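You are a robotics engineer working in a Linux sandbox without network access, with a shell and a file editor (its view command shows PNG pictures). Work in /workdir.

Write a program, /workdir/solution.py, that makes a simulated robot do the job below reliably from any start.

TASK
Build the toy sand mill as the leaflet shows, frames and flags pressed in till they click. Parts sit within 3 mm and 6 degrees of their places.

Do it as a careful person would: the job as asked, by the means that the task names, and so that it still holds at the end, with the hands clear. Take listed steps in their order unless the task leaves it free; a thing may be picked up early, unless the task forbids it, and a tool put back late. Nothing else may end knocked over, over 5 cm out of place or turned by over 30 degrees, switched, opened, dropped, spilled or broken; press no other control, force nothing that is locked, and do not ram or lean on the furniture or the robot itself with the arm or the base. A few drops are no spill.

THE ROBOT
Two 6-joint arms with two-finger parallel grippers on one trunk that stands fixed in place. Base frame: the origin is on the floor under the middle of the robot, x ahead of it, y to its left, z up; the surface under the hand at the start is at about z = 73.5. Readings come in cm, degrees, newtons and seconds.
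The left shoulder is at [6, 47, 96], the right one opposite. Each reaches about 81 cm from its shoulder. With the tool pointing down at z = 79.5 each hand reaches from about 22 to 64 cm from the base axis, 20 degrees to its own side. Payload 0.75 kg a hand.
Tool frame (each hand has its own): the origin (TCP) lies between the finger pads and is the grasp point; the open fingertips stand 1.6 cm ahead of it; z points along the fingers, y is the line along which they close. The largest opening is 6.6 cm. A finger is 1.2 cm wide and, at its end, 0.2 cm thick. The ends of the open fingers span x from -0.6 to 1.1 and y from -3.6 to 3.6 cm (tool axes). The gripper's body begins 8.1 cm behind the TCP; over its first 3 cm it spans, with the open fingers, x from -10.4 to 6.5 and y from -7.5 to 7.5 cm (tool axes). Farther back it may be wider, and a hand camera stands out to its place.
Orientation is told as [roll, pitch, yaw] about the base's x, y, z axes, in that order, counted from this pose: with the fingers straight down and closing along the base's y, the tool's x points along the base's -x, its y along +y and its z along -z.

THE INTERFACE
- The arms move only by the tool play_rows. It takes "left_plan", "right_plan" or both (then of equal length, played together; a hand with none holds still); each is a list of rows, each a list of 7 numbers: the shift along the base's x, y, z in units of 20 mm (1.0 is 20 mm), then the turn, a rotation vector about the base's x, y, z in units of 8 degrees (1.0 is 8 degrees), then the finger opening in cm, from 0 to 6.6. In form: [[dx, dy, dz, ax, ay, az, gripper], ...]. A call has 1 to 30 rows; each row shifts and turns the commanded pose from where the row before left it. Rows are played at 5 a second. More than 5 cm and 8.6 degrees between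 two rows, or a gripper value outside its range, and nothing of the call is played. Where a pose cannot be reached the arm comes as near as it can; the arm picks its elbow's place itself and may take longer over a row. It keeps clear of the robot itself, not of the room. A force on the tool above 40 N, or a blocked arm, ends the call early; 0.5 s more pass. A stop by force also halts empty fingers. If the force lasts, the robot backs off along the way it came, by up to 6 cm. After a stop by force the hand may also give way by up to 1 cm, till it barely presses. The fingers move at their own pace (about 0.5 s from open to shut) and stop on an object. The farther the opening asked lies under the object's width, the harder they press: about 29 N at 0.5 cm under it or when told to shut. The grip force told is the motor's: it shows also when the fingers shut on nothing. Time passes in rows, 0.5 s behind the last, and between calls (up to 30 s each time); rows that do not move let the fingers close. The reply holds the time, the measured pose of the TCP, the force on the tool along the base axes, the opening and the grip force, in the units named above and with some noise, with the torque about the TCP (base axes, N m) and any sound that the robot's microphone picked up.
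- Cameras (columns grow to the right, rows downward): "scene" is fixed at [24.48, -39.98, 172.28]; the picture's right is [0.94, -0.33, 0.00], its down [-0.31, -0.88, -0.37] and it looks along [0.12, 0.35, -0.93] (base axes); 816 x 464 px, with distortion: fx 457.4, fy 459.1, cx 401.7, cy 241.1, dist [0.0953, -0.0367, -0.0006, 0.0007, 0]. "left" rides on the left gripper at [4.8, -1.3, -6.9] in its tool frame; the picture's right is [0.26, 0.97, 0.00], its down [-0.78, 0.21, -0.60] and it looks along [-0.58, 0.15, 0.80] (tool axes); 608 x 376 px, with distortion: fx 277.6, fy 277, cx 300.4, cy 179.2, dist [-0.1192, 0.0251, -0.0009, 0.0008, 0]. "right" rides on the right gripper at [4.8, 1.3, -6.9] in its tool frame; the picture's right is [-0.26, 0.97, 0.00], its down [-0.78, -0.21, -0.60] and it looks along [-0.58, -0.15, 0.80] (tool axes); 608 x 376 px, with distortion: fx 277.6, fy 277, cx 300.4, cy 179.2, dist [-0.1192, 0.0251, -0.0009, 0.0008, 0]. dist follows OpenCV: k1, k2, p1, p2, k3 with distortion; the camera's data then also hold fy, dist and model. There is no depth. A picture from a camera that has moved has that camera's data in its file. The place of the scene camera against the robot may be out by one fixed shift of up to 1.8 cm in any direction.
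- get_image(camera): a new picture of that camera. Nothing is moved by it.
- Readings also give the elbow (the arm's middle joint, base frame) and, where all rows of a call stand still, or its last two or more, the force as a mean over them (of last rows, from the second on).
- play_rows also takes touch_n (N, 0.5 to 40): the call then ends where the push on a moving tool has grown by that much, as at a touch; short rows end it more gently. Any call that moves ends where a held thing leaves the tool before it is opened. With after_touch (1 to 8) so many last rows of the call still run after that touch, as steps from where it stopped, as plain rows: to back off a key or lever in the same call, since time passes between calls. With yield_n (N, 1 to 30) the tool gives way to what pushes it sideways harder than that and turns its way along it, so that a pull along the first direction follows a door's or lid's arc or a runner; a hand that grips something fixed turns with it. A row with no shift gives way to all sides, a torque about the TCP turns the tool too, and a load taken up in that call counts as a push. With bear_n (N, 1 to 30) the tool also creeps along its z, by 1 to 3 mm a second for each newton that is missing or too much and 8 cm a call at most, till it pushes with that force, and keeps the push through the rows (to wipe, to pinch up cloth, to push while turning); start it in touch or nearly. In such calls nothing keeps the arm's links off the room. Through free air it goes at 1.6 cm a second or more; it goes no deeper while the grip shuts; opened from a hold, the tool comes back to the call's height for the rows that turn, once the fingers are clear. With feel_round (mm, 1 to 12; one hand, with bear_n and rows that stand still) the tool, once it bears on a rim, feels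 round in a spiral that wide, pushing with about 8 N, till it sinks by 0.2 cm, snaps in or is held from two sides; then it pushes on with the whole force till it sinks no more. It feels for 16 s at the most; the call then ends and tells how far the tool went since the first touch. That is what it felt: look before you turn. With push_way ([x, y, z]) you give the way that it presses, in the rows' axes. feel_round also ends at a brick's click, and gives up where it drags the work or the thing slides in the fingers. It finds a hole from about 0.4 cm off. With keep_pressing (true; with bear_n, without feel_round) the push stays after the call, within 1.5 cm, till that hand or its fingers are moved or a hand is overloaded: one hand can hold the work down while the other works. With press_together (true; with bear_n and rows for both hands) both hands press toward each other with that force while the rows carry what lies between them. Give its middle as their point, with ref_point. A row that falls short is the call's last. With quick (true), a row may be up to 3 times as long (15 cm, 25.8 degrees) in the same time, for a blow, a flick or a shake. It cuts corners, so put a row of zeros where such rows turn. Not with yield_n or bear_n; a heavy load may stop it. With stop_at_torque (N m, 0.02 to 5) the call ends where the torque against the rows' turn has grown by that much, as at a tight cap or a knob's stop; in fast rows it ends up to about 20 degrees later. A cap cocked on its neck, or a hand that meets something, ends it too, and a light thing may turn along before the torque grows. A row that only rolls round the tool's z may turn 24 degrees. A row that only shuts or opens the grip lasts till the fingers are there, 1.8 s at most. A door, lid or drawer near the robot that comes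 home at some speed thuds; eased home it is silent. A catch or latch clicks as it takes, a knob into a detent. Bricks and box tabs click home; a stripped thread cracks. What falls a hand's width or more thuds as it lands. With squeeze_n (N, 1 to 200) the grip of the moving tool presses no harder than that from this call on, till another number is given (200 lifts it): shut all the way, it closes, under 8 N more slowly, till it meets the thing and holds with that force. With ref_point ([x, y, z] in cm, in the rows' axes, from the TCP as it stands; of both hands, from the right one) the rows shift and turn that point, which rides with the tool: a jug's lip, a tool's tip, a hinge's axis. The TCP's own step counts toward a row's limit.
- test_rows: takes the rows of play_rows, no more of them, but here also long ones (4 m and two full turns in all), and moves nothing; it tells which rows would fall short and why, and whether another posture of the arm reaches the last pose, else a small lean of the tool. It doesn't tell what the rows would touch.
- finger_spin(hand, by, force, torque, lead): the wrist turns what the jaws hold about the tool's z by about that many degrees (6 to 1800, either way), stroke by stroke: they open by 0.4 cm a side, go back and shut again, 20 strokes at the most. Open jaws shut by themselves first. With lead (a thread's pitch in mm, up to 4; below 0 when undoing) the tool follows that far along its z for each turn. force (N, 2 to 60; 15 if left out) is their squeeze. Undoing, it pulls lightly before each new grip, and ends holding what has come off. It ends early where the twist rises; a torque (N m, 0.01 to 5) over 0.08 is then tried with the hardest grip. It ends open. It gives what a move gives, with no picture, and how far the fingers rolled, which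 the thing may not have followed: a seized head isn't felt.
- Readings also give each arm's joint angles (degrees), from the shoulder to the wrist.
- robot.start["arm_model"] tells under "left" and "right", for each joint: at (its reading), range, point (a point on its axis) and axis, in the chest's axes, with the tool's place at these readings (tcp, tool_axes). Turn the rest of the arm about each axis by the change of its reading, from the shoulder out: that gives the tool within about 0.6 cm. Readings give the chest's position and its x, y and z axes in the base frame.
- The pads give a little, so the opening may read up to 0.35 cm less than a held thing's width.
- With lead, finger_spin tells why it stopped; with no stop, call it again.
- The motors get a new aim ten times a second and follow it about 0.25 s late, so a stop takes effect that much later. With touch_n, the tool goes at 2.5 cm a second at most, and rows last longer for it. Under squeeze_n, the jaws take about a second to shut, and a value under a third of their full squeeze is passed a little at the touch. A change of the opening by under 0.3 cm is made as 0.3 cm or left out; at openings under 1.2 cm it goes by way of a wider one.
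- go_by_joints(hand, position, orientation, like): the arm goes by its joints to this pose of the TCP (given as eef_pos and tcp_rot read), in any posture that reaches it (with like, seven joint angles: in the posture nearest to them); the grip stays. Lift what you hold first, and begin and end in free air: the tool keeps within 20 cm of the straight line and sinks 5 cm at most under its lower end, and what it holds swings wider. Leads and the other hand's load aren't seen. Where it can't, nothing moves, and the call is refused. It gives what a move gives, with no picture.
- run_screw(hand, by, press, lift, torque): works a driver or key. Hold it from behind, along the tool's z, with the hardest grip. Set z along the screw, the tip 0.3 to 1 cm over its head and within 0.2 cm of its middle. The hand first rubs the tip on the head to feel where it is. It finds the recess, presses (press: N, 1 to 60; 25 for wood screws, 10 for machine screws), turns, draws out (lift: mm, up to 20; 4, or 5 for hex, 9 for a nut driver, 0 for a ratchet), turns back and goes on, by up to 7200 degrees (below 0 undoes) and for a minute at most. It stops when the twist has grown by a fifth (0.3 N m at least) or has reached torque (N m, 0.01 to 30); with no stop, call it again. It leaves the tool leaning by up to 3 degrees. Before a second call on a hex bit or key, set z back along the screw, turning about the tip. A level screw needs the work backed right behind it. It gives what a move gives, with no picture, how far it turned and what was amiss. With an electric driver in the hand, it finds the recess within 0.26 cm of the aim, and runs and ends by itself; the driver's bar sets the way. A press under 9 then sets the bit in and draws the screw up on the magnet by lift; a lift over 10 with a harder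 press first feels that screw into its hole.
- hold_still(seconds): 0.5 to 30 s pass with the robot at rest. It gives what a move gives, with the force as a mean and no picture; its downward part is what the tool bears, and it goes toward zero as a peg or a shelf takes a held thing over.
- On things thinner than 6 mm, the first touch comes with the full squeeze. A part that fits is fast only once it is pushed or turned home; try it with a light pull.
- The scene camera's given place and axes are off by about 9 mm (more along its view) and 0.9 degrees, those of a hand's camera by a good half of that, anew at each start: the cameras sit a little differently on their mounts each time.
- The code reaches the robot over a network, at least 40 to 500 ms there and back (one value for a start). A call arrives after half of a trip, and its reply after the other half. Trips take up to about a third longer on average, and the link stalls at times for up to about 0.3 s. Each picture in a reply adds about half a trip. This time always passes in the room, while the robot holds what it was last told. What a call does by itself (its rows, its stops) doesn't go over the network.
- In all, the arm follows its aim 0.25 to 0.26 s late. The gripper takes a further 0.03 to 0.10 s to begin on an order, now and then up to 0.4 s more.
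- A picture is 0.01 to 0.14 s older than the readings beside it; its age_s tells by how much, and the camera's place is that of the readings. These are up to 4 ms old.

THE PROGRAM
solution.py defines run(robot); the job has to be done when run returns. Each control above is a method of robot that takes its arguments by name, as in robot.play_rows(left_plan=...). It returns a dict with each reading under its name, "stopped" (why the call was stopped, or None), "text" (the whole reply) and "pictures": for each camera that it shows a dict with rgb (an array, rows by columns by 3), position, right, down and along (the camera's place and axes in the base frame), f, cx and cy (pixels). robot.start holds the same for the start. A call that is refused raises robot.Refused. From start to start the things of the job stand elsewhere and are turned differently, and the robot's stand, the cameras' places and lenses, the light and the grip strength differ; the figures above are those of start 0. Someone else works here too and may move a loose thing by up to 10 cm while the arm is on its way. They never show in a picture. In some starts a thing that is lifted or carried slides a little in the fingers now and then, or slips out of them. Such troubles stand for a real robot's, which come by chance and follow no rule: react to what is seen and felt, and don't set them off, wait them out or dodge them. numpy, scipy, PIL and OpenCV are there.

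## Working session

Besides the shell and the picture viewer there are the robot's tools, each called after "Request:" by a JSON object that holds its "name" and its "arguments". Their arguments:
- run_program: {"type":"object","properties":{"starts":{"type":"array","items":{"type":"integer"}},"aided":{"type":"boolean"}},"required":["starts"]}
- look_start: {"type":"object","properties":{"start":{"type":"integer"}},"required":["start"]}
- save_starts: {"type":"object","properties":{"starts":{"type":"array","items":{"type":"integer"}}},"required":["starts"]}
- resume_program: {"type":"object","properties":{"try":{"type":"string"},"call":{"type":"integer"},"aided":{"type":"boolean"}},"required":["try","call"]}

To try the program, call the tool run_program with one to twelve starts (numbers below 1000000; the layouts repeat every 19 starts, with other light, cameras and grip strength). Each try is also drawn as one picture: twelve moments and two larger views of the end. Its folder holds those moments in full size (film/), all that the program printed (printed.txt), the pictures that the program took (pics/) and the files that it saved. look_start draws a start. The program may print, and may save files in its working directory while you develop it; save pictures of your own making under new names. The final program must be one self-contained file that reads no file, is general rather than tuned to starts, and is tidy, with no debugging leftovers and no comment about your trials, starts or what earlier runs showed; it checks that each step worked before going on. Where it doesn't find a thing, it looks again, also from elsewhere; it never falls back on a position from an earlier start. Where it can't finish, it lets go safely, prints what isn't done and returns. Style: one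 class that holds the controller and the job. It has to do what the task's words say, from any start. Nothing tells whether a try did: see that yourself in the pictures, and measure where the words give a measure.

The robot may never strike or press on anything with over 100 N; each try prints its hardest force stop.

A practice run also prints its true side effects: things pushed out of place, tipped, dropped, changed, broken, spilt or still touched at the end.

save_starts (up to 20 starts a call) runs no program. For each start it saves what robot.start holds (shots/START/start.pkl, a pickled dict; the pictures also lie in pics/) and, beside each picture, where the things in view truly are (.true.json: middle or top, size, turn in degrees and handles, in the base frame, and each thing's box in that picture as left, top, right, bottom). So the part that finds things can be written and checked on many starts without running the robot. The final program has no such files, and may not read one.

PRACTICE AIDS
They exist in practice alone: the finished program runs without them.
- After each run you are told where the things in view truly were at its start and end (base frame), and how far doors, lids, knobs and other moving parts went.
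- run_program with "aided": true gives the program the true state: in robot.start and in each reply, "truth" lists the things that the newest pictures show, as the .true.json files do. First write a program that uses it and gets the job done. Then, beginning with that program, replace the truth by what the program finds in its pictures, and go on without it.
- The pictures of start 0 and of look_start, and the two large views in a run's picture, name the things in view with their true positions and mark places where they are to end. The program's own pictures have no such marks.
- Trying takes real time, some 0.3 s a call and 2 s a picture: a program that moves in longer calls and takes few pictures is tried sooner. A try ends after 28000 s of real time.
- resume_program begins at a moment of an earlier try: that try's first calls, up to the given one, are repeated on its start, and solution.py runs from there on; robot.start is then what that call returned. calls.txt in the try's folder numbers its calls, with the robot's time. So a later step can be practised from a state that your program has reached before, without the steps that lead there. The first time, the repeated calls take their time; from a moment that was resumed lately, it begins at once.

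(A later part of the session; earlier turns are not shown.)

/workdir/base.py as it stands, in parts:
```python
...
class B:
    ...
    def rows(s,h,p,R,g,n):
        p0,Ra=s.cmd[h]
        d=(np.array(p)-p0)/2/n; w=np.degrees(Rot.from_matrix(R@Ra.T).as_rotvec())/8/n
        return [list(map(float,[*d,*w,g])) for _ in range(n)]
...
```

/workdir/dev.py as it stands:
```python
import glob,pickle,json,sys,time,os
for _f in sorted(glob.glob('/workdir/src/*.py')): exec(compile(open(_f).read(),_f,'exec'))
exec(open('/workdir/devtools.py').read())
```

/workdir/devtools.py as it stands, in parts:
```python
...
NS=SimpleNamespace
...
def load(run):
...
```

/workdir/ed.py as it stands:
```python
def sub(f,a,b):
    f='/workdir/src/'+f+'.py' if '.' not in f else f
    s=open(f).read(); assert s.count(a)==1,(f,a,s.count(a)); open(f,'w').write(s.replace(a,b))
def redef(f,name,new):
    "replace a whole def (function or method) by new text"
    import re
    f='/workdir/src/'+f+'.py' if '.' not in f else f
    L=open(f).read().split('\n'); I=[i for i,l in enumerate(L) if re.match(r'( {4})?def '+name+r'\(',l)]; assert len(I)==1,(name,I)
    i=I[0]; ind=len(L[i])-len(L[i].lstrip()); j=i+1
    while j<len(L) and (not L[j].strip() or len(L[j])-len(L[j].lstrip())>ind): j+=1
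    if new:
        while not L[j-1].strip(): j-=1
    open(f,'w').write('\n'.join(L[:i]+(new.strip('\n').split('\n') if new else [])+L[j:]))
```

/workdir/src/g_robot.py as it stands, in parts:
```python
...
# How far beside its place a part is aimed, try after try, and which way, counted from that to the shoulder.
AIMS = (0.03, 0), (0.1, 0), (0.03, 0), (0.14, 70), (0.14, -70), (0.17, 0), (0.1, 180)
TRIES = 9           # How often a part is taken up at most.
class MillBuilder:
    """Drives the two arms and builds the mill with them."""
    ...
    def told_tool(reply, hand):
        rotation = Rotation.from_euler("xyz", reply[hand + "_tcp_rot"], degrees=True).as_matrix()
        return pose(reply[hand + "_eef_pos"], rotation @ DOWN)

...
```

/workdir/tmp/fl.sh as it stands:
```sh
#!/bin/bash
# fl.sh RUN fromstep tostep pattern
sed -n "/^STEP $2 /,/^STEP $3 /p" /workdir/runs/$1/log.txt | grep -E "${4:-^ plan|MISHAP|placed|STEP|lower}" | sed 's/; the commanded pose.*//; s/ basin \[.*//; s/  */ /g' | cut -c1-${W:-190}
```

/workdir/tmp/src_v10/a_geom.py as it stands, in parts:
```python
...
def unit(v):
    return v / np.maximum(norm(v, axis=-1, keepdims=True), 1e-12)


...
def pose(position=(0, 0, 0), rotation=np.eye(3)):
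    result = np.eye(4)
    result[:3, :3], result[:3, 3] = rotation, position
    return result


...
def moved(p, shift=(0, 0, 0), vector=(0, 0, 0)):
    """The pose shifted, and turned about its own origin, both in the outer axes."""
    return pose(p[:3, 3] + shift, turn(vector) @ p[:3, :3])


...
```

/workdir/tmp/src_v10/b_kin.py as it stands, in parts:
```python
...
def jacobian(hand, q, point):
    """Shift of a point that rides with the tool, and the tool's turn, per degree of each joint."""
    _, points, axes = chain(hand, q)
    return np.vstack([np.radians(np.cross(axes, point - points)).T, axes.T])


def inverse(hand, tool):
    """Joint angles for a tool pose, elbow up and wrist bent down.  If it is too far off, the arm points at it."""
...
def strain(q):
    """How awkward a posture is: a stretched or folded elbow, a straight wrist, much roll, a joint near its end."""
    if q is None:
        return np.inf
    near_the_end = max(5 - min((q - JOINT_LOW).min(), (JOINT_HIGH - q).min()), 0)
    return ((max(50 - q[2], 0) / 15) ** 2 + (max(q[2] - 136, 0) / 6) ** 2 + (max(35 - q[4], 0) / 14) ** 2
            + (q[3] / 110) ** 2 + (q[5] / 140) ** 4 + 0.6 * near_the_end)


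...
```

```bash
cd /workdir && for n in 028_start{112,115,121,123,124,127} 027_start114; do echo $n $(W=200 tmp/fl.sh $n 10 11 '^ plan|lower' | awk '/plan/{printf "|%s ", ($NF=="direct"?"D":"V")} /lower/{printf "%s ",$5}'); done; W=200 tmp/fl.sh 028_start124 10 11 'plan|MISHAP|placed|picked|fit|lower| at |travel' | tail -72
```

```text
028_start112 |V False True |D True
028_start115 |V |V |V |V True |V False True |D |D True
028_start121 |V True |D False False False False True
028_start123 |V |V |D |V |D |V |V |V |D |V |V |D |V |D |V |V False True |D |D True
028_start124 |V True |V True |D False False False False True
028_start127 |V False True |D True
027_start114 |V True |D True
 at [0. 0.01 0.24]
 lower [664 t1011 cpu222] True [ 0.14 -0.25 0.06]
 fit#139 flag s0.99 n163 [ 0.09 -0.03 -0.18 0.47 -0.54 1.89] | base s0.98 [-0.04 -0. 0. -0.08 -0.09 0.04] | views [0.95 0.99]
 placed [668 t1015 cpu222] flag [0.11 1.88] [10.06 4.17 2.16] [ 0.5 0.5 -178.2] TRUE [ 5.23 -0.14 21.2 ] y-1 t0 [23.41 -4.31 5.4 ] y-125 t0
 plan [668 t1015 cpu222] flag [ 48.64 -18.64 78.99] right [ 48.2 -18.7 83.3] yaw3 tilt20 roll1 w 0.2 direct
 travel [669 t1020 cpu223] r [ 45.2 -19.8 88.8] yaw33 tilt-0 roll0 q [35. 29. 82. 0. 69. 2.] err 0.2 0.6
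 fit#140 flag s0.90 n63 [-0.02 -0.01 -0.15 -1.14 0.7 6.74] | views [0.9]
 fit#141 flag s0.90 n64 [-0.02 -0.01 -0.15 -1.13 0.7 6.71] | views [0.9]
 travel [671 t1022 cpu223] r [ 47.1 -19.6 87.7] yaw9 tilt19 roll0 q [ 37. 23. 96. -12. 45. 35.] err 0.2 0.2
 fit#142 flag s0.95 n157 [ 0.04 0.09 0.21 0.2 -0.94 -0.49] | views [0.93 0.97]
 fit#143 flag held s0.94 n47 [-0.04 -0.01 0.21 -0.16 0.32 -0.24] | views [0.94]
 picked [680 t1032 cpu224] w 0.08 m1.06 [-0.11 -0.06 0.24 0.18 -0.47 -0.36]
 travel [683 t1046 cpu224] r [ 33.8 0.6 102.3] yaw134 tilt19 roll1 q [ 53. 44. 31. 20. 102. -76.] err 0.1 0.3
 travel [684 t1050 cpu224] l [36.6 14. 97.2] yaw-120 tilt40 roll0 q [ 31. 18. 92. 42. 74. -103.] err 0.1 0.4
 fit#144 flag held s0.88 n122 [ 0.07 0.02 -0.14 0.1 0.03 -0.15] | base s0.92 [ 0.23 0.2 0.12 0.37 -0.68 -0.42] | views [0.89 0.81]
 fit#145 flag held s0.88 n114 [-0.03 -0. 0.06 -0.12 0. -0.11] | base s0.89 [-0.01 0.05 -0.03 0.08 -0.03 -0.04] | views [0.87 0.83]
 at [-0.03 -0.14 1.33]
 at [0.06 0.04 1.13]
 at [0.04 0. 0.92]
 at [0.12 0.12 0.89]
 at [0.09 0.09 0.89]
 lower [697 t1062 cpu227] False [-0.37 -0.04 0. ]
 fit#146 flag held s0.87 n111 [-0. 0.01 -0.03 -0.07 -0.18 0.09] | base s0.89 [-0.04 -0. 0.01 0.02 0.17 0.07] | views [0.87 0.8 ]
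 fit#147 flag held s0.91 n108 [-0.02 -0. 0.02 -0.1 -0.01 -0.31] | base s0.89 [-0.03 0.06 -0.06 0.05 -0.03 0.01] | views [0.87 0.86]
 at [0.26 0.01 1.29]
 at [ 0.16 -0.09 0.97]
 at [ 0.21 -0.03 1.69]
 at [ 0.04 -0.17 1.08]
 at [0.22 0.07 1.52]
 at [ 0.05 -0.15 1.09]
 at [ 0.12 -0.07 0.97]
 at [0.19 0.06 0.96]
 at [0.15 0.04 0.96]
 lower [715 t1080 cpu229] False [-0.39 -0.27 0.09]
 fit#148 flag held s0.92 n111 [-0. 0. 0.02 -0.05 0.09 -0.2 ] | base s0.91 [ 0.06 0.02 0. -0.11 -0.13 0.09] | views [0.88 0.88]
 fit#149 flag held s0.91 n107 [ 0.01 -0.01 0. -0.03 0.04 -0.2 ] | base s0.91 [-0. -0.03 0.01 -0.02 0.03 0.07] | views [0.87 0.86]
 at [0.28 0.02 1.32]
 at [ 0.18 -0.12 1.25]
 at [0.27 0.01 1.56]
 at [ 0.14 -0.23 0.98]
 at [0.29 0.06 1.94]
 at [ 0.09 -0.07 1.12]
 at [ 0.1 -0.01 0.92]
 at [0.14 0.07 0.91]
 at [0.13 0.08 0.92]
 lower [732 t1096 cpu231] False [-0.33 -0.26 0.09]
 fit#150 flag held s0.85 n108 [ 0.03 0.01 -0.09 0.02 -0.03 -0.24] | base s0.83 [ 0.03 -0.02 0.07 0.01 -0.04 0.04] | views [0.87 0.83]
 fit#151 flag held s0.93 n110 [-0.04 -0.01 0.09 -0.14 0.08 -0.1 ] | base s0.86 [-0.07 0.1 -0.08 0.06 0.12 0.04] | views [0.86 0.85]
 at [ 0.14 -0.05 1.2 ]
 at [0.14 0. 1.54]
 at [-0.1 -0.17 0.94]
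 at [0.09 0.11 1.69]
 at [-0.13 -0.17 0.94]
 at [0.09 0.01 1.53]
 at [-0.01 -0.02 0.94]
 at [0.1 0.12 0.94]
 at [0.03 0.04 0.93]
 lower [750 t1114 cpu233] False [-0.45 -0.12 -0.14]
 fit#152 flag held s0.88 n114 [ 0. 0.01 -0.06 -0.06 -0.07 -0.11] | base s0.89 [ 0.05 -0.03 0.05 -0.05 -0.11 0.14] | views [0.87 0.82]
 fit#153 flag held s0.91 n110 [ 0.01 0. 0.08 -0.22 0.26 -0.17] | base s0.94 [ 0. -0.02 -0.04 -0.06 -0.1 0. ] | views [0.85 0.91]
 at [ 0.13 -0.06 1.23]
 at [0.18 0.01 1.78]
 at [0.1 0. 1.22]
 at [ 0.04 -0.14 1.15]
 at [0.18 0.01 1.67]
 at [ 0.02 -0.06 0.96]
 at [ 0.05 -0.06 0.58]
 at [ 0.02 -0.04 0.76]
 at [0.06 0.02 0.13]
 lower [767 t1130 cpu235] True [ 0.43 -0.65 -0.18]
 fit#154 flag s0.96 n150 [-0. -0.07 0.02 -0.87 -0.34 -0.5 ] | base s0.93 [-0.04 0.12 -0.06 0.37 0.27 0.15] | views [0.89 0.91]
 placed [776 t1140 cpu236] flag [0.03 1.04] [-4.2 -0.07 17.82] [-0.9 -0.3 -0.5] TRUE [ 5.09 0. 21.2 ] y0 t0 [-3.25 0. 21.2 ] y-1 t0
```

```bash
cd /workdir && cat > tmp/t45.py <<'E'
exec(open('dev.py').read())
D=[]
for d in sorted(glob.glob('runs/02[78]_start*')):
    run=d.split('/')[1]; R=load(run); cmd={}; q={}; ep=0; last=None
    for i,(n,kw,r) in enumerate(R):
        if n=='go_by_joints':
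            h=kw['hand']; cmd[h]=pose(kw['position'],Rotation.from_euler('xyz',kw['orientation'],degrees=True).as_matrix()@DOWN)
        elif n=='play_rows':
            h='left' if 'left_plan' in kw else 'right'; rows=np.array(kw[h+'_plan'])
            for row in rows: cmd[h]=moved(cmd[h],row[:3]*2,row[3:6]*8)
            t=MillBuilder.told_tool(r,h); qn=inverse(h,t)
            nud=len(rows)<=6 and not rows[-1,:6].any() and rows[0,:6].any()
            if nud and last==h:
                qc=inverse(h,cmd[h]); lo,hi=np.full(6,-15.),np.full(6,15.)
                for _ in range(22):
                    w=(lo+hi)/2; f=q[h]+w-lag(qn,w)-qc; lo=np.where(f<0,w,lo); hi=np.where(f<0,hi,w)
                D.append((run,i,ep,h,qn,w,qn-q[h]-w,rows[0,6],jacobian(h,qn,t[:3,3])))
            elif len(rows)>7 or last!=h: ep+=1
            last=h
        if n!='get_image':
            for h in SIDE: q[h]=inverse(h,MillBuilder.told_tool(r,h))
pickle.dump(D,open('tmp/nud.pkl','wb')); print(len(D))
for x in D:
    if x[0]=='028_start124' and 700<x[1]<752: print(x[1],x[4].round(),x[5],x[6])
E
python tmp/t45.py
```

```text
6737
702 [ 53.  43.  35.  22.  97. -78.] [ 0.17 -0.13  0.32 -0.13 -0.49  0.14] [-0.16 -0.05 -0.38  0.1   0.53  0.14]
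703 [ 53.  43.  36.  22.  97. -78.] [ 0.16  0.07  0.41 -0.2  -0.55 -0.11] [-0.07 -0.08  0.03 -0.05  0.03  0.09]
706 [ 54.  43.  36.  22.  96. -78.] [ 0.53  0.7   0.07  0.07 -0.98  0.03] [-0.15 -0.08  0.04  0.12 -0.06 -0.02]
707 [ 54.  43.  35.  22.  95. -78.] [ 0.51  0.33 -0.39 -0.09 -0.69  0.26] [-0.26  0.03 -0.19  0.08 -0.11 -0.21]
708 [ 54.  44.  36.  22.  95. -78.] [ 0.27  0.04  0.06 -0.11  0.19  0.25] [-0.28  0.03  0.43  0.18 -0.29 -0.28]
709 [ 54.  43.  35.  22.  95. -77.] [ 0.27 -0.17 -0.17 -0.16  0.12  0.23] [-0.17 -0.33 -0.31 -0.04  0.15 -0.15]
710 [ 54.  44.  35.  22.  96. -77.] [ 0.35  0.36  0.24 -0.02  0.01  0.34] [-0.32  0.38 -0.48  0.09  0.45  0.15]
711 [ 54.  44.  35.  22.  95. -77.] [ 0.18 -0.04 -0.17 -0.08 -0.13 -0.13] [-0.16 -0.25 -0.1   0.03 -0.19 -0.29]
712 [ 54.  44.  35.  22.  96. -77.] [ 0.16  0.21  0.19 -0.03  0.14  0.23] [-0.17  0.05  0.12  0.08  0.13 -0.18]
713 [ 54.  44.  35.  22.  95. -77.] [ 0.17  0.2   0.11 -0.1  -0.34  0.08] [-0.17  0.03 -0.3   0.08  0.23  0.09]
714 [ 54.  44.  35.  22.  95. -77.] [ 0.19  0.3   0.39 -0.13 -0.36 -0.14] [-0.3  -0.45 -0.01  0.36 -0.17 -0.02]
715 [ 54.  44.  36.  22.  95. -78.] [ 0.37  0.29  0.78 -0.34 -0.18 -0.07] [-0.4  -0.45 -0.45  0.44  0.06 -0.1 ]
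717 [ 53.  42.  36.  22.  97. -78.] [-0.51 -1.47  1.24 -0.51  1.23 -0.4 ] [-0.26 -0.15  0.15  0.32 -0.14 -0.51]
720 [ 53.  42.  36.  22.  97. -78.] [ 0.23 -0.05  0.11 -0.18 -0.32  0.35] [-0.13  0.02 -0.27  0.06  0.39 -0.21]
723 [ 54.  43.  36.  22.  96. -78.] [ 0.54  0.8  -0.06 -0.03 -1.07  0.34] [-0.16 -0.15  0.04  0.01  0.06 -0.32]
724 [ 54.  44.  34.  22.  95. -77.] [ 0.54  0.5  -0.53 -0.06 -0.69  0.59] [-0.25  0.44 -1.03  0.09  0.39  0.01]
725 [ 54.  44.  34.  22.  96. -77.] [ 0.28  0.07  0.04 -0.13  0.25  0.25] [-0.26  0.02 -0.12  0.11  0.13  0.04]
726 [ 54.  45.  33.  22.  96. -77.] [ 0.27  0.09 -0.11 -0.12  0.01  0.03] [-0.26  0.35 -1.33  0.11  0.66 -0.01]
727 [ 54.  45.  33.  22.  97. -77.] [ 0.27  0.22  0.24 -0.1   0.05  0.21] [-0.27  0.13  0.19  0.06  0.12  0.04]
728 [ 54.  45.  32.  22.  97. -77.] [ 0.28 -0.16 -0.15 -0.06 -0.16 -0.02] [-0.19  0.03 -1.47  0.01  0.69 -0.09]
729 [ 54.  45.  32.  22.  97. -77.] [ 0.21  0.48  0.48 -0.02 -0.04  0.26] [-0.1   0.    0.15 -0.04 -0.07  0.07]
730 [ 54.  46.  32.  22.  97. -77.] [ 0.12  0.15  0.28 -0.02 -0.27 -0.16] [-0.11  0.29 -0.72  0.06  0.4   0.08]
731 [ 54.  45.  33.  22.  96. -77.] [ 0.12  0.18  0.54 -0.07 -0.35 -0.12] [-0.22 -0.72  0.57  0.28 -0.53 -0.35]
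732 [ 54.  45.  34.  22.  96. -77.] [ 0.25  0.23  0.83 -0.27 -0.23  0.08] [-0.32 -0.75  0.19  0.41 -0.43 -0.13]
734 [ 53.  44.  33.  22.  99. -77.] [-0.57 -1.61  1.74 -0.56  1.52 -0.48] [-0.08  0.27 -0.52  0.27  0.42 -0.03]
737 [ 53.  44.  33.  22.  98. -77.] [ 0.02 -0.14  0.19 -0.33 -0.52 -0.15] [-0.03 -0.08  0.17  0.06  0.18 -0.04]
738 [ 53.  44.  33.  22.  98. -77.] [ 0.01 -0.11  0.31 -0.1  -0.5  -0.06] [ 0.    0.1  -0.3   0.05  0.31  0.07]
741 [ 54.  45.  33.  22.  97. -77.] [ 0.36  0.67  0.07  0.12 -1.08  0.05] [-0.1   0.38 -0.29  0.03  0.29  0.09]
742 [ 54.  45.  32.  22.  97. -77.] [ 0.46  0.07 -0.45  0.05 -0.78  0.23] [-0.16  0.14 -0.23  0.04  0.11 -0.13]
743 [ 54.  45.  32.  22.  97. -77.] [ 0.18 -0.03  0.03 -0.06  0.01  0.18] [-0.18  0.09 -0.8   0.15  0.43  0.1 ]
744 [ 54.  45.  33.  22.  97. -77.] [ 0.28  0.16  0.3  -0.14 -0.01  0.12] [-0.14 -0.13  0.77  0.04 -0.27  0.13]
745 [ 54.  45.  32.  22.  97. -77.] [ 0.06 -0.14 -0.25 -0.09 -0.17 -0.28] [-0.05 -0.38 -0.19  0.09 -0.07 -0.27]
746 [ 54.  45.  34.  22.  96. -77.] [ 0.05  0.36  0.24 -0.08  0.05  0.2 ] [-0.07 -0.33  1.15  0.14 -0.34 -0.29]
747 [ 54.  44.  33.  22.  96. -77.] [ 0.05 -0.1  -0.32 -0.12 -0.19  0.13] [-0.04 -0.36  0.04 -0.06 -0.09 -0.14]
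748 [ 54.  45.  34.  22.  96. -77.] [ 0.08  0.57  0.26 -0.03 -0.16  0.04] [-0.05 -0.35  0.47  0.09 -0.25 -0.09]
749 [ 54.  44.  34.  22.  95. -77.] [ 0.05  0.36  0.22 -0.11 -0.27 -0.09] [-0.13 -0.41 -0.08  0.24 -0.16  0.09]
750 [ 54.  44.  34.  23.  95. -78.] [ 0.15  0.36  0.64 -0.25 -0.03 -0.19] [-0.2  -0.43 -0.46  0.4   0.14 -0.17]
```

```bash
cd /workdir && cat > tmp/t46.py <<'E'
import pickle,numpy as np
np.set_printoptions(precision=2,suppress=True,linewidth=200)
D=pickle.load(open('tmp/nud.pkl','rb'))
Q=np.array([x[4] for x in D]); W=np.array([x[5] for x in D]); R=np.array([x[6] for x in D]); E=np.array([x[8]@x[6] for x in D])
small=np.abs(W).max(1)<0.8
for a,b in ((20,33),(33,38),(38,44),(44,52),(52,65),(65,90),(90,150)):
    m=(Q[:,2]>=a)&(Q[:,2]<b)
    print(a,b,m.sum(),(m&small).sum(),'joint',np.percentile(np.abs(R[m&small]),75,0),'tcp',np.percentile(np.abs(E[m&small,:3]),75,0),'| large',np.percentile(np.abs(E[m&~small,:3]),75,0))
E
python tmp/t46.py; for n in runs/02[578]_start*; do sed -n '/^STEP 9 /,/^STEP 11 /p' $n/log.txt | awk -v n=${n#runs/} '/^ plan/{d=($NF=="direct")} /picked/{p=1;m=0} /travel/&&p&&d{q=$0; sub(/.* yaw/,"yaw",q); sub(/err.*/,"",q); p=0} /lower/&&d{ if($5=="False") m++; else print m,n,q}'; done | sed 's/\[ */[/; s/  */ /g' | awk '{print $9,$0}' | sort -n | cut -d' ' -f2- | head -42
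```

```text
20 33 80 53 joint [0.07 0.46 0.96 0.09 0.61 0.2 ] tcp [0.09 0.07 0.34] | large [0.15 0.19 0.35]
33 38 128 95 joint [0.13 0.32 0.53 0.11 0.43 0.19] tcp [0.1  0.09 0.23] | large [0.1  0.11 0.13]
38 44 321 230 joint [0.06 0.22 0.48 0.12 0.45 0.18] tcp [0.08 0.07 0.15] | large [0.11 0.1  0.12]
44 52 884 557 joint [0.06 0.2  0.38 0.11 0.32 0.16] tcp [0.08 0.08 0.12] | large [0.11 0.1  0.12]
52 65 1323 847 joint [0.07 0.17 0.32 0.12 0.28 0.17] tcp [0.09 0.08 0.12] | large [0.1  0.1  0.12]
65 90 2126 1264 joint [0.07 0.16 0.25 0.13 0.24 0.21] tcp [0.08 0.08 0.12] | large [0.1  0.08 0.12]
90 150 1848 656 joint [0.09 0.11 0.12 0.28 0.19 0.39] tcp [0.07 0.06 0.08] | large [0.09 0.08 0.1 ]
0 028_start125 yaw139 tilt34 roll1 q [40. 49. 26. 35. 108. -89.] 
4 028_start124 yaw134 tilt19 roll1 q [53. 44. 31. 20. 102. -76.] 
1 025_start67 yaw135 tilt20 roll1 q [53. 42. 33. 21. 101. -78.] 
0 027_start112 yaw135 tilt20 roll0 q [45. 43. 34. 20. 103. -85.] 
0 028_start112 yaw135 tilt22 roll0 q [44. 42. 35. 22. 102. -86.] 
0 028_start112 yaw135 tilt30 roll0 q [50. 44. 35. 30. 98. -80.] 
0 027_start117 yaw134 tilt19 roll1 q [53. 41. 36. 20. 100. -77.] 
0 028_start125 yaw137 tilt30 roll-1 q [50. 42. 38. 30. 97. -83.] 
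0 028_start127 yaw136 tilt31 roll-0 q [48. 42. 39. 31. 96. -83.] 
1 025_start67 yaw134 tilt20 roll0 q [44. 40. 39. 20. 101. -86.] 
4 025_start60 yaw135 tilt32 roll0 q [49. 42. 39. 32. 96. -82.] 
0 025_start60 yaw134 tilt22 roll-0 q [44. 40. 40. 22. 100. -86.] 
0 027_start117 yaw134 tilt20 roll0 q [45. 39. 40. 20. 100. -85.] 
0 028_start127 yaw135 tilt20 roll-1 q [44. 40. 40. 20. 99. -88.] 
0 025_start65 yaw135 tilt-1 roll-0 q [58. 36. 43. -1. 101. -77.] 
0 028_start124 yaw133 tilt20 roll-0 q [44. 37. 43. 20. 98. -86.] 
0 025_start73 yaw134 tilt-0 roll0 q [59. 35. 44. -0. 101. -76.] 
0 027_start103 yaw136 tilt20 roll1 q [40. 34. 50. 20. 98. -93.] 
0 027_start103 yaw136 tilt21 roll0 q [49. 33. 51. 21. 95. -85.] 
0 027_start113 yaw135 tilt20 roll1 q [50. 32. 53. 20. 93. -83.] 
0 028_start122 yaw134 tilt20 roll1 q [49. 32. 53. 20. 94. -83.] 
0 028_start69 yaw134 tilt19 roll1 q [50. 32. 53. 19. 94. -82.] 
0 025_start63 yaw134 tilt20 roll0 q [50. 32. 54. 20. 93. -83.] 
0 025_start69 yaw135 tilt19 roll1 q [50. 31. 54. 19. 94. -84.] 
0 027_start114 yaw134 tilt20 roll1 q [49. 31. 54. 20. 94. -84.] 
0 028_start115 yaw134 tilt19 roll1 q [38. 32. 54. 19. 97. -94.] 
0 028_start115 yaw136 tilt21 roll0 q [46. 32. 54. 21. 94. -88.] 
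0 028_start122 yaw134 tilt20 roll1 q [40. 31. 54. 20. 96. -92.] 
0 028_start69 yaw133 tilt19 roll0 q [41. 31. 54. 19. 96. -91.] 
0 025_start65 yaw133 tilt21 roll0 q [39. 31. 55. 21. 95. -92.] 
0 025_start69 yaw136 tilt20 roll0 q [41. 31. 55. 20. 96. -93.] 
0 027_start113 yaw133 tilt19 roll0 q [41. 31. 55. 19. 95. -91.] 
0 025_start73 yaw133 tilt20 roll0 q [41. 30. 56. 20. 95. -91.] 
0 028_start120 yaw135 tilt20 roll0 q [40. 29. 57. 19. 95. -93.] 
0 025_start63 yaw133 tilt22 roll0 q [40. 29. 58. 22. 94. -92.] 
0 027_start109 yaw136 tilt21 roll0 q [49. 30. 58. 21. 92. -86.] 
0 027_start109 yaw136 tilt22 roll0 q [39. 29. 58. 21. 95. -95.] 
0 028_start120 yaw135 tilt21 roll0 q [49. 30. 58. 21. 91. -85.] 
0 025_start59 yaw131 tilt19 roll1 q [50. 28. 59. 19. 90. -80.] 
0 027_start114 yaw136 tilt23 roll0 q [38. 30. 59. 23. 95. -97.] 
0 027_start116 yaw135 tilt20 roll1 q [39. 28. 60. 20. 95. -94.] 
0 027_start116 yaw135 tilt20 roll1 q [49. 28. 60. 20. 92. -85.] 
```

```bash
cd /workdir && sed -i 's|(max(50 - q\[2\], 0) / 15) \*\* 2|(max(50 - q[2], 0) / 12) ** 2|' src/b_kin.py; W=200 tmp/fl.sh 028_start121 10 11 'plan|MISHAP|placed|picked|fit|lower| at |travel' | tail -52
```

```text
 at [ 0.09 -0.08 1.19]
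 at [ 0.14 -0.03 1.21]
 at [ 0.15 -0.02 1.21]
 at [ 0.07 -0.05 1.18]
 at [ 0.07 -0.06 1.19]
 at [ 0.13 -0.08 0.94]
 at [0.26 0.03 0.94]
 at [0.3 0.09 0.93]
 lower [835 t1128 cpu206] False [-0.44 0.43 0.38]
 fit#179 flag held s0.94 n135 [-0.01 0.01 0.01 -0.03 -0.04 0.08] | base s0.88 [-0. -0.01 0.01 -0.08 -0.07 0.13] | views [0.85 0.9 ]
 fit#180 flag held s0.96 n132 [-0. -0.01 -0.01 0.12 -0.01 0.03] | base s0.79 [-0.03 -0.01 -0. 0.01 0.1 0.03] | views [0.85 0.92]
 at [0.03 0.08 1.3 ]
 at [0.12 0.02 1.26]
 at [ 0.1 -0. 1.25]
 at [-0.05 -0.1 1.22]
 at [-0.02 -0.07 1.24]
 at [0.14 0.11 1.32]
 at [0.13 0.05 0.93]
 at [0.22 0.13 0.89]
 at [0.21 0.14 0.91]
 lower [852 t1143 cpu208] False [-0.63 0.23 0.1 ]
 fit#181 flag held s0.95 n130 [-0.01 0.01 0.02 -0.14 -0.05 0.01] | base s0.82 [ 0.01 0.03 0.01 0.03 -0.05 -0.08] | views [0.85 0.89]
 fit#182 flag held s0.93 n129 [ 0.01 -0.01 -0.01 0.09 0.06 0.21] | base s0.91 [ 0.01 -0.01 -0.01 -0.07 0.03 0.11] | views [0.85 0.92]
 at [0.27 0.01 1.3 ]
 at [ 0.16 -0.05 1.31]
 at [0.06 0.02 1.3 ]
 at [0.15 0.02 0.95]
 at [0.32 0.17 0.9 ]
 at [0.12 0.03 0.92]
 lower [866 t1156 cpu210] False [-0.24 0.16 0.03]
 fit#183 flag held s0.93 n126 [-0.01 -0.02 0.02 0.09 -0.01 -0.14] | base s0.82 [-0. 0.03 -0.01 0.02 -0.05 -0.08] | views [0.82 0.88]
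 fit#184 flag held s0.94 n132 [ 0.02 0.01 -0.04 0.05 0.05 0.06] | base s0.94 [-0. -0.02 0.02 0.01 0.04 0.03] | views [0.83 0.89]
 at [0.28 0.06 1.31]
 at [ 0.15 -0.01 1.34]
 at [ 0.13 -0.02 1.3 ]
 at [ 0.04 -0.02 1.24]
 at [0.14 0.02 0.92]
 at [0.29 0.15 0.9 ]
 at [0.14 0.08 0.92]
 lower [881 t1169 cpu212] False [-0.48 0.28 0.16]
 fit#185 flag held s0.94 n136 [-0.01 0.01 -0.01 -0.14 -0.1 -0.14] | base s0.88 [-0.08 0.06 -0.01 0.09 0.16 0.04] | views [0.83 0.88]
 fit#186 flag held s0.93 n130 [ 0.01 -0. -0.02 0.04 -0.01 0.26] | base s0.94 [ 0.06 -0.04 0.02 -0.07 -0.07 0.09] | views [0.83 0.9 ]
 at [0.09 0.03 1.27]
 at [0.1 0.05 1.27]
 at [-0.03 -0.13 1.03]
 at [ 0.06 -0.02 1.25]
 at [0.18 0.02 0.91]
 at [ 0.02 -0.02 0.2 ]
 at [0.11 0.09 0.2 ]
 lower [897 t1183 cpu214] True [-0.05 -0.03 -0.16]
 fit#187 flag s0.97 n141 [-0. -0.03 0.04 -0.07 0.06 0.32] | base s0.82 [-0.01 0.03 0.01 -0.08 0.13 0.18] | views [0.81 0.88]
 placed [907 t1194 cpu215] flag [0.04 0.36] [-4.2 -0.03 17.84] [-0.1 0.1 0.3] TRUE [-3.18 0.02 21.2 ] y0 t0 [ 5.23 -0.05 21.2 ] y0 t0
```

```bash
cd /workdir && cat > tmp/t47.py <<'E'
exec(open('dev.py').read())
import re
T=[]
for f in sorted(glob.glob('runs/02[4-8]_start*/log.txt')):
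    at=[]; seq=[]
    for l in open(f):
        if l.startswith(' plan'): m=re.match(r' plan \[.*?\] ([a-z ]+) \[.*?\] (left|right)',l); name,hand=m[1],m[2]; direct='direct' in l; seq=[]; pos=None; picked=False
        elif l.startswith(' picked'): picked=True
        elif l.startswith('  travel') and 'picked' in dir() and picked and pos is None: pos=np.array(re.findall(r'\[(.*?)\]',l)[1].split(),float)
        elif l.startswith('     at'): at.append(np.array(l.strip()[4:-1].split(),float))
        elif l.startswith('  lower'):
            if len(at)>=3 and name=='flag':
                back=unit((SHOULDER[hand]-pos)*(1,1,0)); B=np.array([back,np.cross(Z,back)]); k=len(seq)%7
                aim=AIMS[k][0]*np.array([np.cos(np.radians(AIMS[k][1])),np.sin(np.radians(AIMS[k][1]))])
                e=NS(f=f,direct=direct,ok='True' in l,d=B@at[-3],z=at[-3][2],aim=aim,prev=seq[-1] if seq else None); seq.append(e); T.append(e)
            at=[]
for direct in (True,False):
    S=[e for e in T if e.direct==direct]; print('direct',direct,len(S),'first',sum(e.prev is None for e in S),'first ok',sum(e.ok and e.prev is None for e in S))
    for ok in (True,False):
        A=np.array([e.d+e.aim for e in S if e.ok==ok]); print(ok,len(A),np.median(A,0),A.std(0),'r',np.percentile(norm(A,axis=1),(25,50,75)))
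P=[e for e in T if e.prev]
a=np.array([e.prev.d for e in P]); b=np.array([e.d for e in P]); print(len(P),'slope',(a*b).sum(0)/(a*a).sum(0))
for e in T:
    if not e.ok or e.prev: print(e.f[5:-8],'D' if e.direct else 'V',e.d+e.aim,e.ok,end=' | ' if not e.ok else '\n')
E
python tmp/t47.py | sed -E 's/\| [0-9_a-z]+ [DV]/|/g; s/  */ /g; s/ False//g' | cut -c1-220
```

```text
direct True 99 first 78 first ok 68
True 78 [-0. 0.01] [0.08 0.05] r [0.05 0.07 0.12]
False 21 [-0. 0.11] [0.08 0.06] r [0.1 0.13 0.15]
direct 157 first 120 first ok 105
True 119 [ 0. -0.01] [0.09 0.06] r [0.06 0.09 0.11]
False 38 [-0.07 0.01] [0.09 0.11] r [0.08 0.11 0.16]
58 slope [0.51 0.37]
024_start28 V [-0.2 0.39] | [-0.2 0.31] | [ 0.04 -0.04] True
024_start30 V [-0.11 0.08] | [0.01 0.06] | [0.04 0.08] | [0.04 0.12] | [-0.05 -0.1 ] True
024_start30 D [-0.19 -0.01] | [0.14 0.08] True
024_start32 V [-0.16 -0.1 ] | [-0.08 -0.08] True
024_start36 V [-0.11 0.04] | [-0.01 -0.11] | [-0.14 0.05] | [-0.2 0.03] | [-0.16 -0.13] True
024_start57 V [-0.08 -0.06] | [-0.02 0.05] True
024_start57 D [-0.13 0.18] | [0.04 0.01] True
024_start80 D [-0.09 0.11] | [-0.12 0.02] True
025_start60 D [0.08 0.12] | [0.12 0.02] | [-0.11 -0.01] | [0.05 0.21] | [ 0. -0.16] True
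025_start63 V [-0.03 -0.04] | [-0.05 0. ] | [-0.11 0.02] | [0.04 0.2 ] | [-0.04 -0.15] | [0.09 0.02] | [-0.2 -0.03] | [0.05 0.07] True
025_start63 V [-0.07 0. ] | [-0.08 0.01] | [-0.11 -0.01] | [0.11 0.09] True
025_start67 V [-0.16 0.1 ] | [ 0.1 -0.06] True
025_start67 D [0.02 0.09] | [0.1 0.04] True
025_start67 D [-0.05 0.1 ] | [ 0.08 -0.05] True
027_start114 V [-0.1 -0.04] | [-0.02 -0.03] | [0.02 0.01] | [-0.03 0.16] | [-0.04 -0.13] | [0.07 0.01] | [-0.16 0.01] | [-0.01 -0.01] True
027_start116 V [-0.09 0.01] | [ 0.1 -0.05] | [ 0.01 -0.05] | [0.05 0.19] True
027_start118 D [-0. 0.11] | [0.06 0.12] | [-0.05 0.11] True
027_start62 V [-0.02 -0.01] | [-0.04 0.09] | [0.08 0.04] | [0.03 0.01] True
028_start112 V [-0.03 0.07] | [0.28 0.04] True
028_start115 V [-0.11 0.02] | [ 0.02 -0.08] True
028_start121 D [0.02 0.15] | [-0.02 0.08] | [-0.07 0.11] | [-0.05 0.23] | [-0.07 0. ] True
028_start123 V [-0.15 -0. ] | [ 0.02 -0.2 ] True
028_start124 D [0.01 0.03] | [0.1 0.14] | [-0.01 0.09] | [0.07 0.13] | [ 0.07 -0.06] True
028_start127 V [-0.23 -0.1 ] | [ 0.13 -0.12] True
```

```bash
cd /workdir && sed -n '1,/at=\[\]$/p' tmp/t47.py | head -3 >/dev/null; python - <<'E'
src=open('/workdir/tmp/t47.py').read().split('for direct in')[0]
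exec(src)
from scipy.optimize import minimize
for direct in (True,False):
    S=[e for e in T if e.direct==direct]; A=np.array([e.d+e.aim for e in S]); y=np.array([e.ok for e in S])*2-1
    f=lambda p:np.logaddexp(0,-y*(p[2]-norm(A-p[:2],axis=1))/0.04).sum()
    r=minimize(f,[0,0,.15],method='Nelder-Mead'); print(direct,r.x.round(3).tolist(),r.fun,'drift',np.median([e.d for e in S],0).round(3).tolist())
E
```

```text
True [0.009, -0.354, 0.467] 33.882777012441515 drift [-0.039, 0.024]
False [0.051, -0.031, 0.185] 91.07042629440839 drift [-0.052, -0.004]
```

```bash
cd /workdir && cat > tmp/e45.py <<'E'
from ed import *
sub('g_robot','AIMS = (0.03, 0), (0.1, 0), (0.03, 0), (0.14, 70), (0.14, -70), (0.17, 0), (0.1, 180)','AIMS = (0.08, -35), (0.14, -20), (0.05, -35), (0.16, -80), (0.13, 45), (0.2, 0), (0.1, 180)')
E
PYTHONPATH=. python tmp/e45.py; awk 'length>120{print FILENAME": "FNR}' src/*.py; W=200 tmp/fl.sh 028_start122 10 11 'plan|MISHAP|picked|placed'; W=200 tmp/fl.sh 028_start123 9 10 'plan|MISHAP|picked|placed';  W=200 tmp/fl.sh 028_start115 10 11 'plan|MISHAP|picked|placed|fit|nudge' | head -36; sed -n '/^BASIN/,/^STEP 0/p' runs/028_start119/log.txt | grep -E 'plan|MISHAP|fit|search|nudge' | head -16 | cut -c1-170
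```

```text
 plan [585 t847 cpu202] flag [ 61.38 -18.88 74.68] right [ 58.7 -19. 76. ] yaw163 tilt-25 roll0 w 0.6 via [ 43.53 -43.98 74.13] [ 86.8 -35.9 -34.7]
 picked [597 t875 cpu203] w 0.44 m1.24 [ -0.05 0.01 0.07 -15.94 -2.38 -10.12]
 placed [597 t875 cpu203] flag [ 34.06 120.47] [-1.13 0.01 0.62] [-53.8 39. -98.6] TRUE [28.21 7.28 3.2 ] y120 t94 [ 5.16 -0.07 21.2 ] y-1 t0
MISHAP [597 t875 cpu203] the flag sits in the fingers so that it cannot be put in
 placed [605 t886 cpu204] flag [0.08 0.43] [ 57.83 -18.85 75.23] [81.6 60.4 54.2] TRUE [28.21 7.28 3.2 ] y120 t94 [ 5.16 -0.07 21.2 ] y-1 t0
 plan [605 t886 cpu216] flag [ 61.26 -18.91 74.88] right [ 59.4 -19.3 76.3] yaw-17 tilt9 roll0 w 0.6 via [ 38.84 -45.33 74.13] [86.8 35.9 34.7]
 picked [618 t915 cpu217] w 0.44 m1.02 [ 0.02 -0.01 -0.25 -0.72 0.27 0.65]
 placed [628 t932 cpu217] flag [0.19 0.38] [ 38.82 -45.44 74.29] [87. 36. 34.4] TRUE [28.14 7.64 3.6 ] y120 t95 [ 5.16 -0.07 21.2 ] y-1 t0
 plan [628 t932 cpu223] flag [ 41.83 -47.12 74.16] right [ 40.8 -47.4 74.8] yaw-45 tilt-43 roll-0 w 0.6 via [10. 4.2 2.1] [ 0. 0. 180.]
 picked [641 t952 cpu224] w 0.44 m1.23 [0.22 0.03 0.01 0.79 1.24 1.01]
 placed [660 t980 cpu226] flag [0.08 0.82] [10.08 4.25 2.12] [ 0.3 0. -179.2] TRUE [28.71 1.56 5.4 ] y-138 t0
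 plan [660 t980 cpu226] flag [ 57.39 -23.4 78.96] right [ 56.9 -23.4 83.3] yaw1 tilt20 roll-0 w 0.2 direct
 picked [673 t997 cpu227] w 0.08 m1.03 [-0.04 -0.08 0.09 0.63 -0.22 -0.28]
 placed [697 t1029 cpu231] flag [0.04 1.24] [-4.2 -0.03 17.85] [-0.3 0. -1.3] TRUE [-3.25 0. 21.2 ] y-2 t0 [ 5.16 -0.07 21.2 ] y-1 t0
 plan [500 t798 cpu171] flag [ 57.88 -32.02 74.77] right [ 59. -31. 75.8] yaw71 tilt26 roll-15 w 0.6 via [10. 4.2 2.1] [ 0. 0. 180.]
 picked [512 t823 cpu172] w 0.43 m1.17 [ 0. 0. 0.19 23.28 0.94 -21.08]
 placed [512 t823 cpu172] flag [ 6.35 73.81] [-0.9 0. 2.59] [114.5 85.4 50.6] TRUE [34.97 -1.94 3.4 ] y-148 t74 [ 32.45 -27.72 0.7 ] y-66 t73
MISHAP [512 t823 cpu172] the flag sits in the fingers so that it cannot be put in
 placed [512 t823 cpu173] flag [ 1.89 31.34] [-0.9 0. 2.59] [114.5 85.4 50.6] TRUE [34.97 -1.94 3.4 ] y-148 t74 [ 32.45 -27.72 0.7 ] y-66 t73
 plan [522 t846 cpu183] flag [ 57.69 -31.71 74.68] right [ 58.8 -31.4 75.4] yaw-124 tilt-22 roll15 w 0.6 via [10. 4.2 2.1] [ 0. 0. -45.]
 picked [534 t868 cpu184] w 0.48 m1.16 [ 0.07 0.01 -0.07 1.43 -0.97 0.97]
 placed [548 t891 cpu185] flag [0.12 4.39] [10.08 4.33 2.16] [ -0.1 -0.2 -49.4] TRUE [30.31 -2.16 5.4 ] y-13 t0 [ 32.45 -27.72 0.7 ] y-66 t73
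 plan [548 t891 cpu185] flag [ 54.5 -28.45 79.13] right [ 54.8 -28.8 83.4] yaw132 tilt20 roll0 w 0.2 direct
 plan [550 t896 cpu186] flag [ 54.3 -28.82 78.95] right [ 54.6 -29.2 83.3] yaw120 tilt19 roll1 w 0.2 direct
 picked [564 t914 cpu188] w 0.09 m1.03 [ 0.02 -0.03 -0.01 0.13 -0.12 -0.38]
 placed [586 t946 cpu191] flag [0.02 0.46] [ 4.2 -0.03 17.85] [-0. 0.4 -0.5] TRUE [ 5.09 -0.05 21.2 ] y0 t0 [ 32.45 -27.72 0.7 ] y-66 t73
 plan [548 t813 cpu181] flag [ 64.4 -32.37 74.05] right [ 65.3 -33.5 75.3] yaw-77 tilt-5 roll15 w 0.6 via [ 42.74 -48.98 74.13] [-42.6 102.8 -99.3]
 fit#110 flag s0.64 n61 [ 0.07 0.35 0.45 -1.9 4.36 -4.38] | views [0.64]
 fit#111 flag s0.57 n56 [-0.03 0.07 0.85 2.92 7.2 -2.08] | views [0.57]
 plan [550 t830 cpu186] flag [ 64.11 -31.8 74.36] right [ 64.9 -32.5 75.5] yaw98 tilt-31 roll-15 w 0.6 via [10. 4.2 2.1] [ 0. 0. 180.]
 fit#112 flag s0.73 n74 [-0.2 -0.07 0.36 -0.96 -0.65 -0.2 ] | views [0.73]
 fit#113 flag s0.56 n57 [-0.11 0.03 0.14 1.83 -1.27 1.01] | views [0.56]
 plan [552 t840 cpu200] flag [ 64.39 -31.99 73.85] right [ 65.2 -33.3 75.2] yaw98 tilt-2 roll-15 w 0.6 via [ 41.4 -50.33 74.13] [86.8 35.9 34.7]
 fit#114 flag s0.78 n81 [-0.26 -0.24 0.47 -2.5 5.79 -0.92] | views [0.78]
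 fit#115 flag s0.53 n52 [-0. -0.05 -0.09 -1.57 13.61 -0.08] | views [0.53]
 fit#116 flag s0.79 n157 [-0.02 0.03 0.05 -0.88 8.18 -0.82] | views [0.77 0.81]
 nudge [ 0.14 -0.07 0.07 -0.11 0.37 -0.22]
 nudge [ 0.05 -0.11 -0.04 -0.13 0.47 -0.35]
 nudge [-0.06 -0.09 -0.16 -0.16 0.66 -0.28]
 nudge [-0.07 -0.07 -0.19 -0.18 0.66 -0.2 ]
 nudge [-0.09 -0.04 -0.16 -0.17 0.58 0.2 ]
MISHAP [564 t868 cpu201] the flag was not caught by the fingers
 fit#117 flag s0.95 n105 [-0.2 -0.07 0.26 -1.28 2.29 -1.94] | views [0.95]
 fit#118 flag s0.95 n105 [-0.2 -0.07 0.25 -1.26 2.32 -1.93] | views [0.95]
 plan [572 t882 cpu216] flag [ 67.61 -31.4 73.99] right [ 66.8 -33.6 75.6] yaw-74 tilt5 roll15 w 0.6 via [ 47.43 -50.33 74.13] [ -42.6 -102.8 99.3]
 fit#119 flag s0.98 n105 [-0.06 -0.03 0.1 -1.43 2.34 -0.66] | views [0.98]
 fit#120 flag s0.97 n106 [-0.05 -0.03 0.09 -1.34 2.41 -0.6 ] | views [0.97]
 fit#121 flag s0.97 n227 [ 0.18 0.14 -0.1 0.62 0.53 0.91] | views [0.96 0.98]
 nudge [ 0.03 -0.06 0.05 -0.02 0.51 -0.28]
 nudge [-0.06 -0.09 -0.12 -0.15 0.59 -0.01]
 nudge [-0.03 -0.1 0.05 -0.14 0.49 -0.04]
 nudge [-0.03 -0.05 -0.06 -0.09 0.29 -0.23]
 fit#122 flag held s1.00 n62 [-0.09 0.13 0.12 -1.6 3.05 -0.14] | views [1.]
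 picked [584 t910 cpu218] w 0.46 m1.25 [-0.09 -0.02 0.16 -1.17 3.02 0.16]
 nudge [-0. -0.01 0.07 0.15 -0.27 -0.11]
 nudge [-0.21 0.08 0.03 0.24 0.49 -0.18]
 placed [593 t927 cpu218] flag [0.06 0.28] [ 47.41 -50.31 74.18] [ -42.2 -102.8 99.3] TRUE [39.6 3.54 3.1 ] y62 t93 [ 5.16 0.07 21.2 ] y-1 t0
 plan [593 t927 cpu223] flag [ 44.4 -51.98 74.07] right [ 45.5 -52.2 74.9] yaw-135 tilt-43 roll-0 w 0.6 via [10. 4.2 2.1] [ -0. -0. -135.]
 fit#123 flag s1.00 n98 [-0.11 -0.15 -0.01 -3.29 -5.14 -1.65] | views [1.]
 fit#124 flag s0.98 n96 [-0.11 -0.16 -0.04 -3.69 -5.27 -1.69] | views [0.98]
 fit#125 flag s0.93 n256 [ 0.07 -0.04 0.12 -3.25 -3.63 0.07] | views [0.99 0.9 ]
 nudge [ 0.07 -0.11 0.21 -0.15 -0.6 -0.25]
 plan [29 t39 cpu90] basin [ 40.17 -10.74  74.3 ] right [39.2 -6.4 75.8] yaw103 tilt-0 roll0 w 5.2 direct
  fit#0 basin  s0.97 n243 [ 0.07  0.14  0.    0.28 -0.09  0.09] | views [0.97]
  fit#1 basin  s0.97 n244 [ 0.07  0.14  0.    0.29 -0.09  0.09] | views [0.97]
  fit#2 basin  s0.98 n487 [-0.02  0.04  0.07 -0.26  0.35 -0.07] | views [0.96 1.  ]
    nudge [ 0.19  0.17  0.1   0.61 -0.64 -0.  ]
    nudge [ 0.02  0.03 -0.02  0.25 -0.3  -0.01]
    nudge [ 0.01 -0.01 -0.09  0.25 -0.29 -0.08]
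    nudge [ 0.06  0.07  0.07  0.38 -0.35 -0.04]
    nudge [ 0.15  0.2   0.06  0.65 -0.7  -0.11]
    nudge [ 0.01  0.04  0.07  0.39 -0.34 -0.02]
MISHAP [41 t87 cpu91] the basin was not caught by the fingers
  search basin ('m0.80 d2.58', array([ 30.78, -13.79,  74.41]), 1)
 plan [47 t98 cpu94] basin [ 30.78 -13.79  74.41] right [29.8 -9.4 75.9] yaw103 tilt-0 roll1 w 5.2 direct
  fit#3 basin  s0.94 n222 [ 0.14  0.13 -0.11  1.23 -1.29  0.01] | views [0.94]
  fit#4 basin  s0.94 n222 [ 0.14  0.14 -0.11  1.23 -1.29  0.03] | views [0.94]
  fit#5 basin  s0.98 n468 [-0.08  0.04  0.15 -0.57  0.26 -0.18] | views [0.95 1.  ]
```

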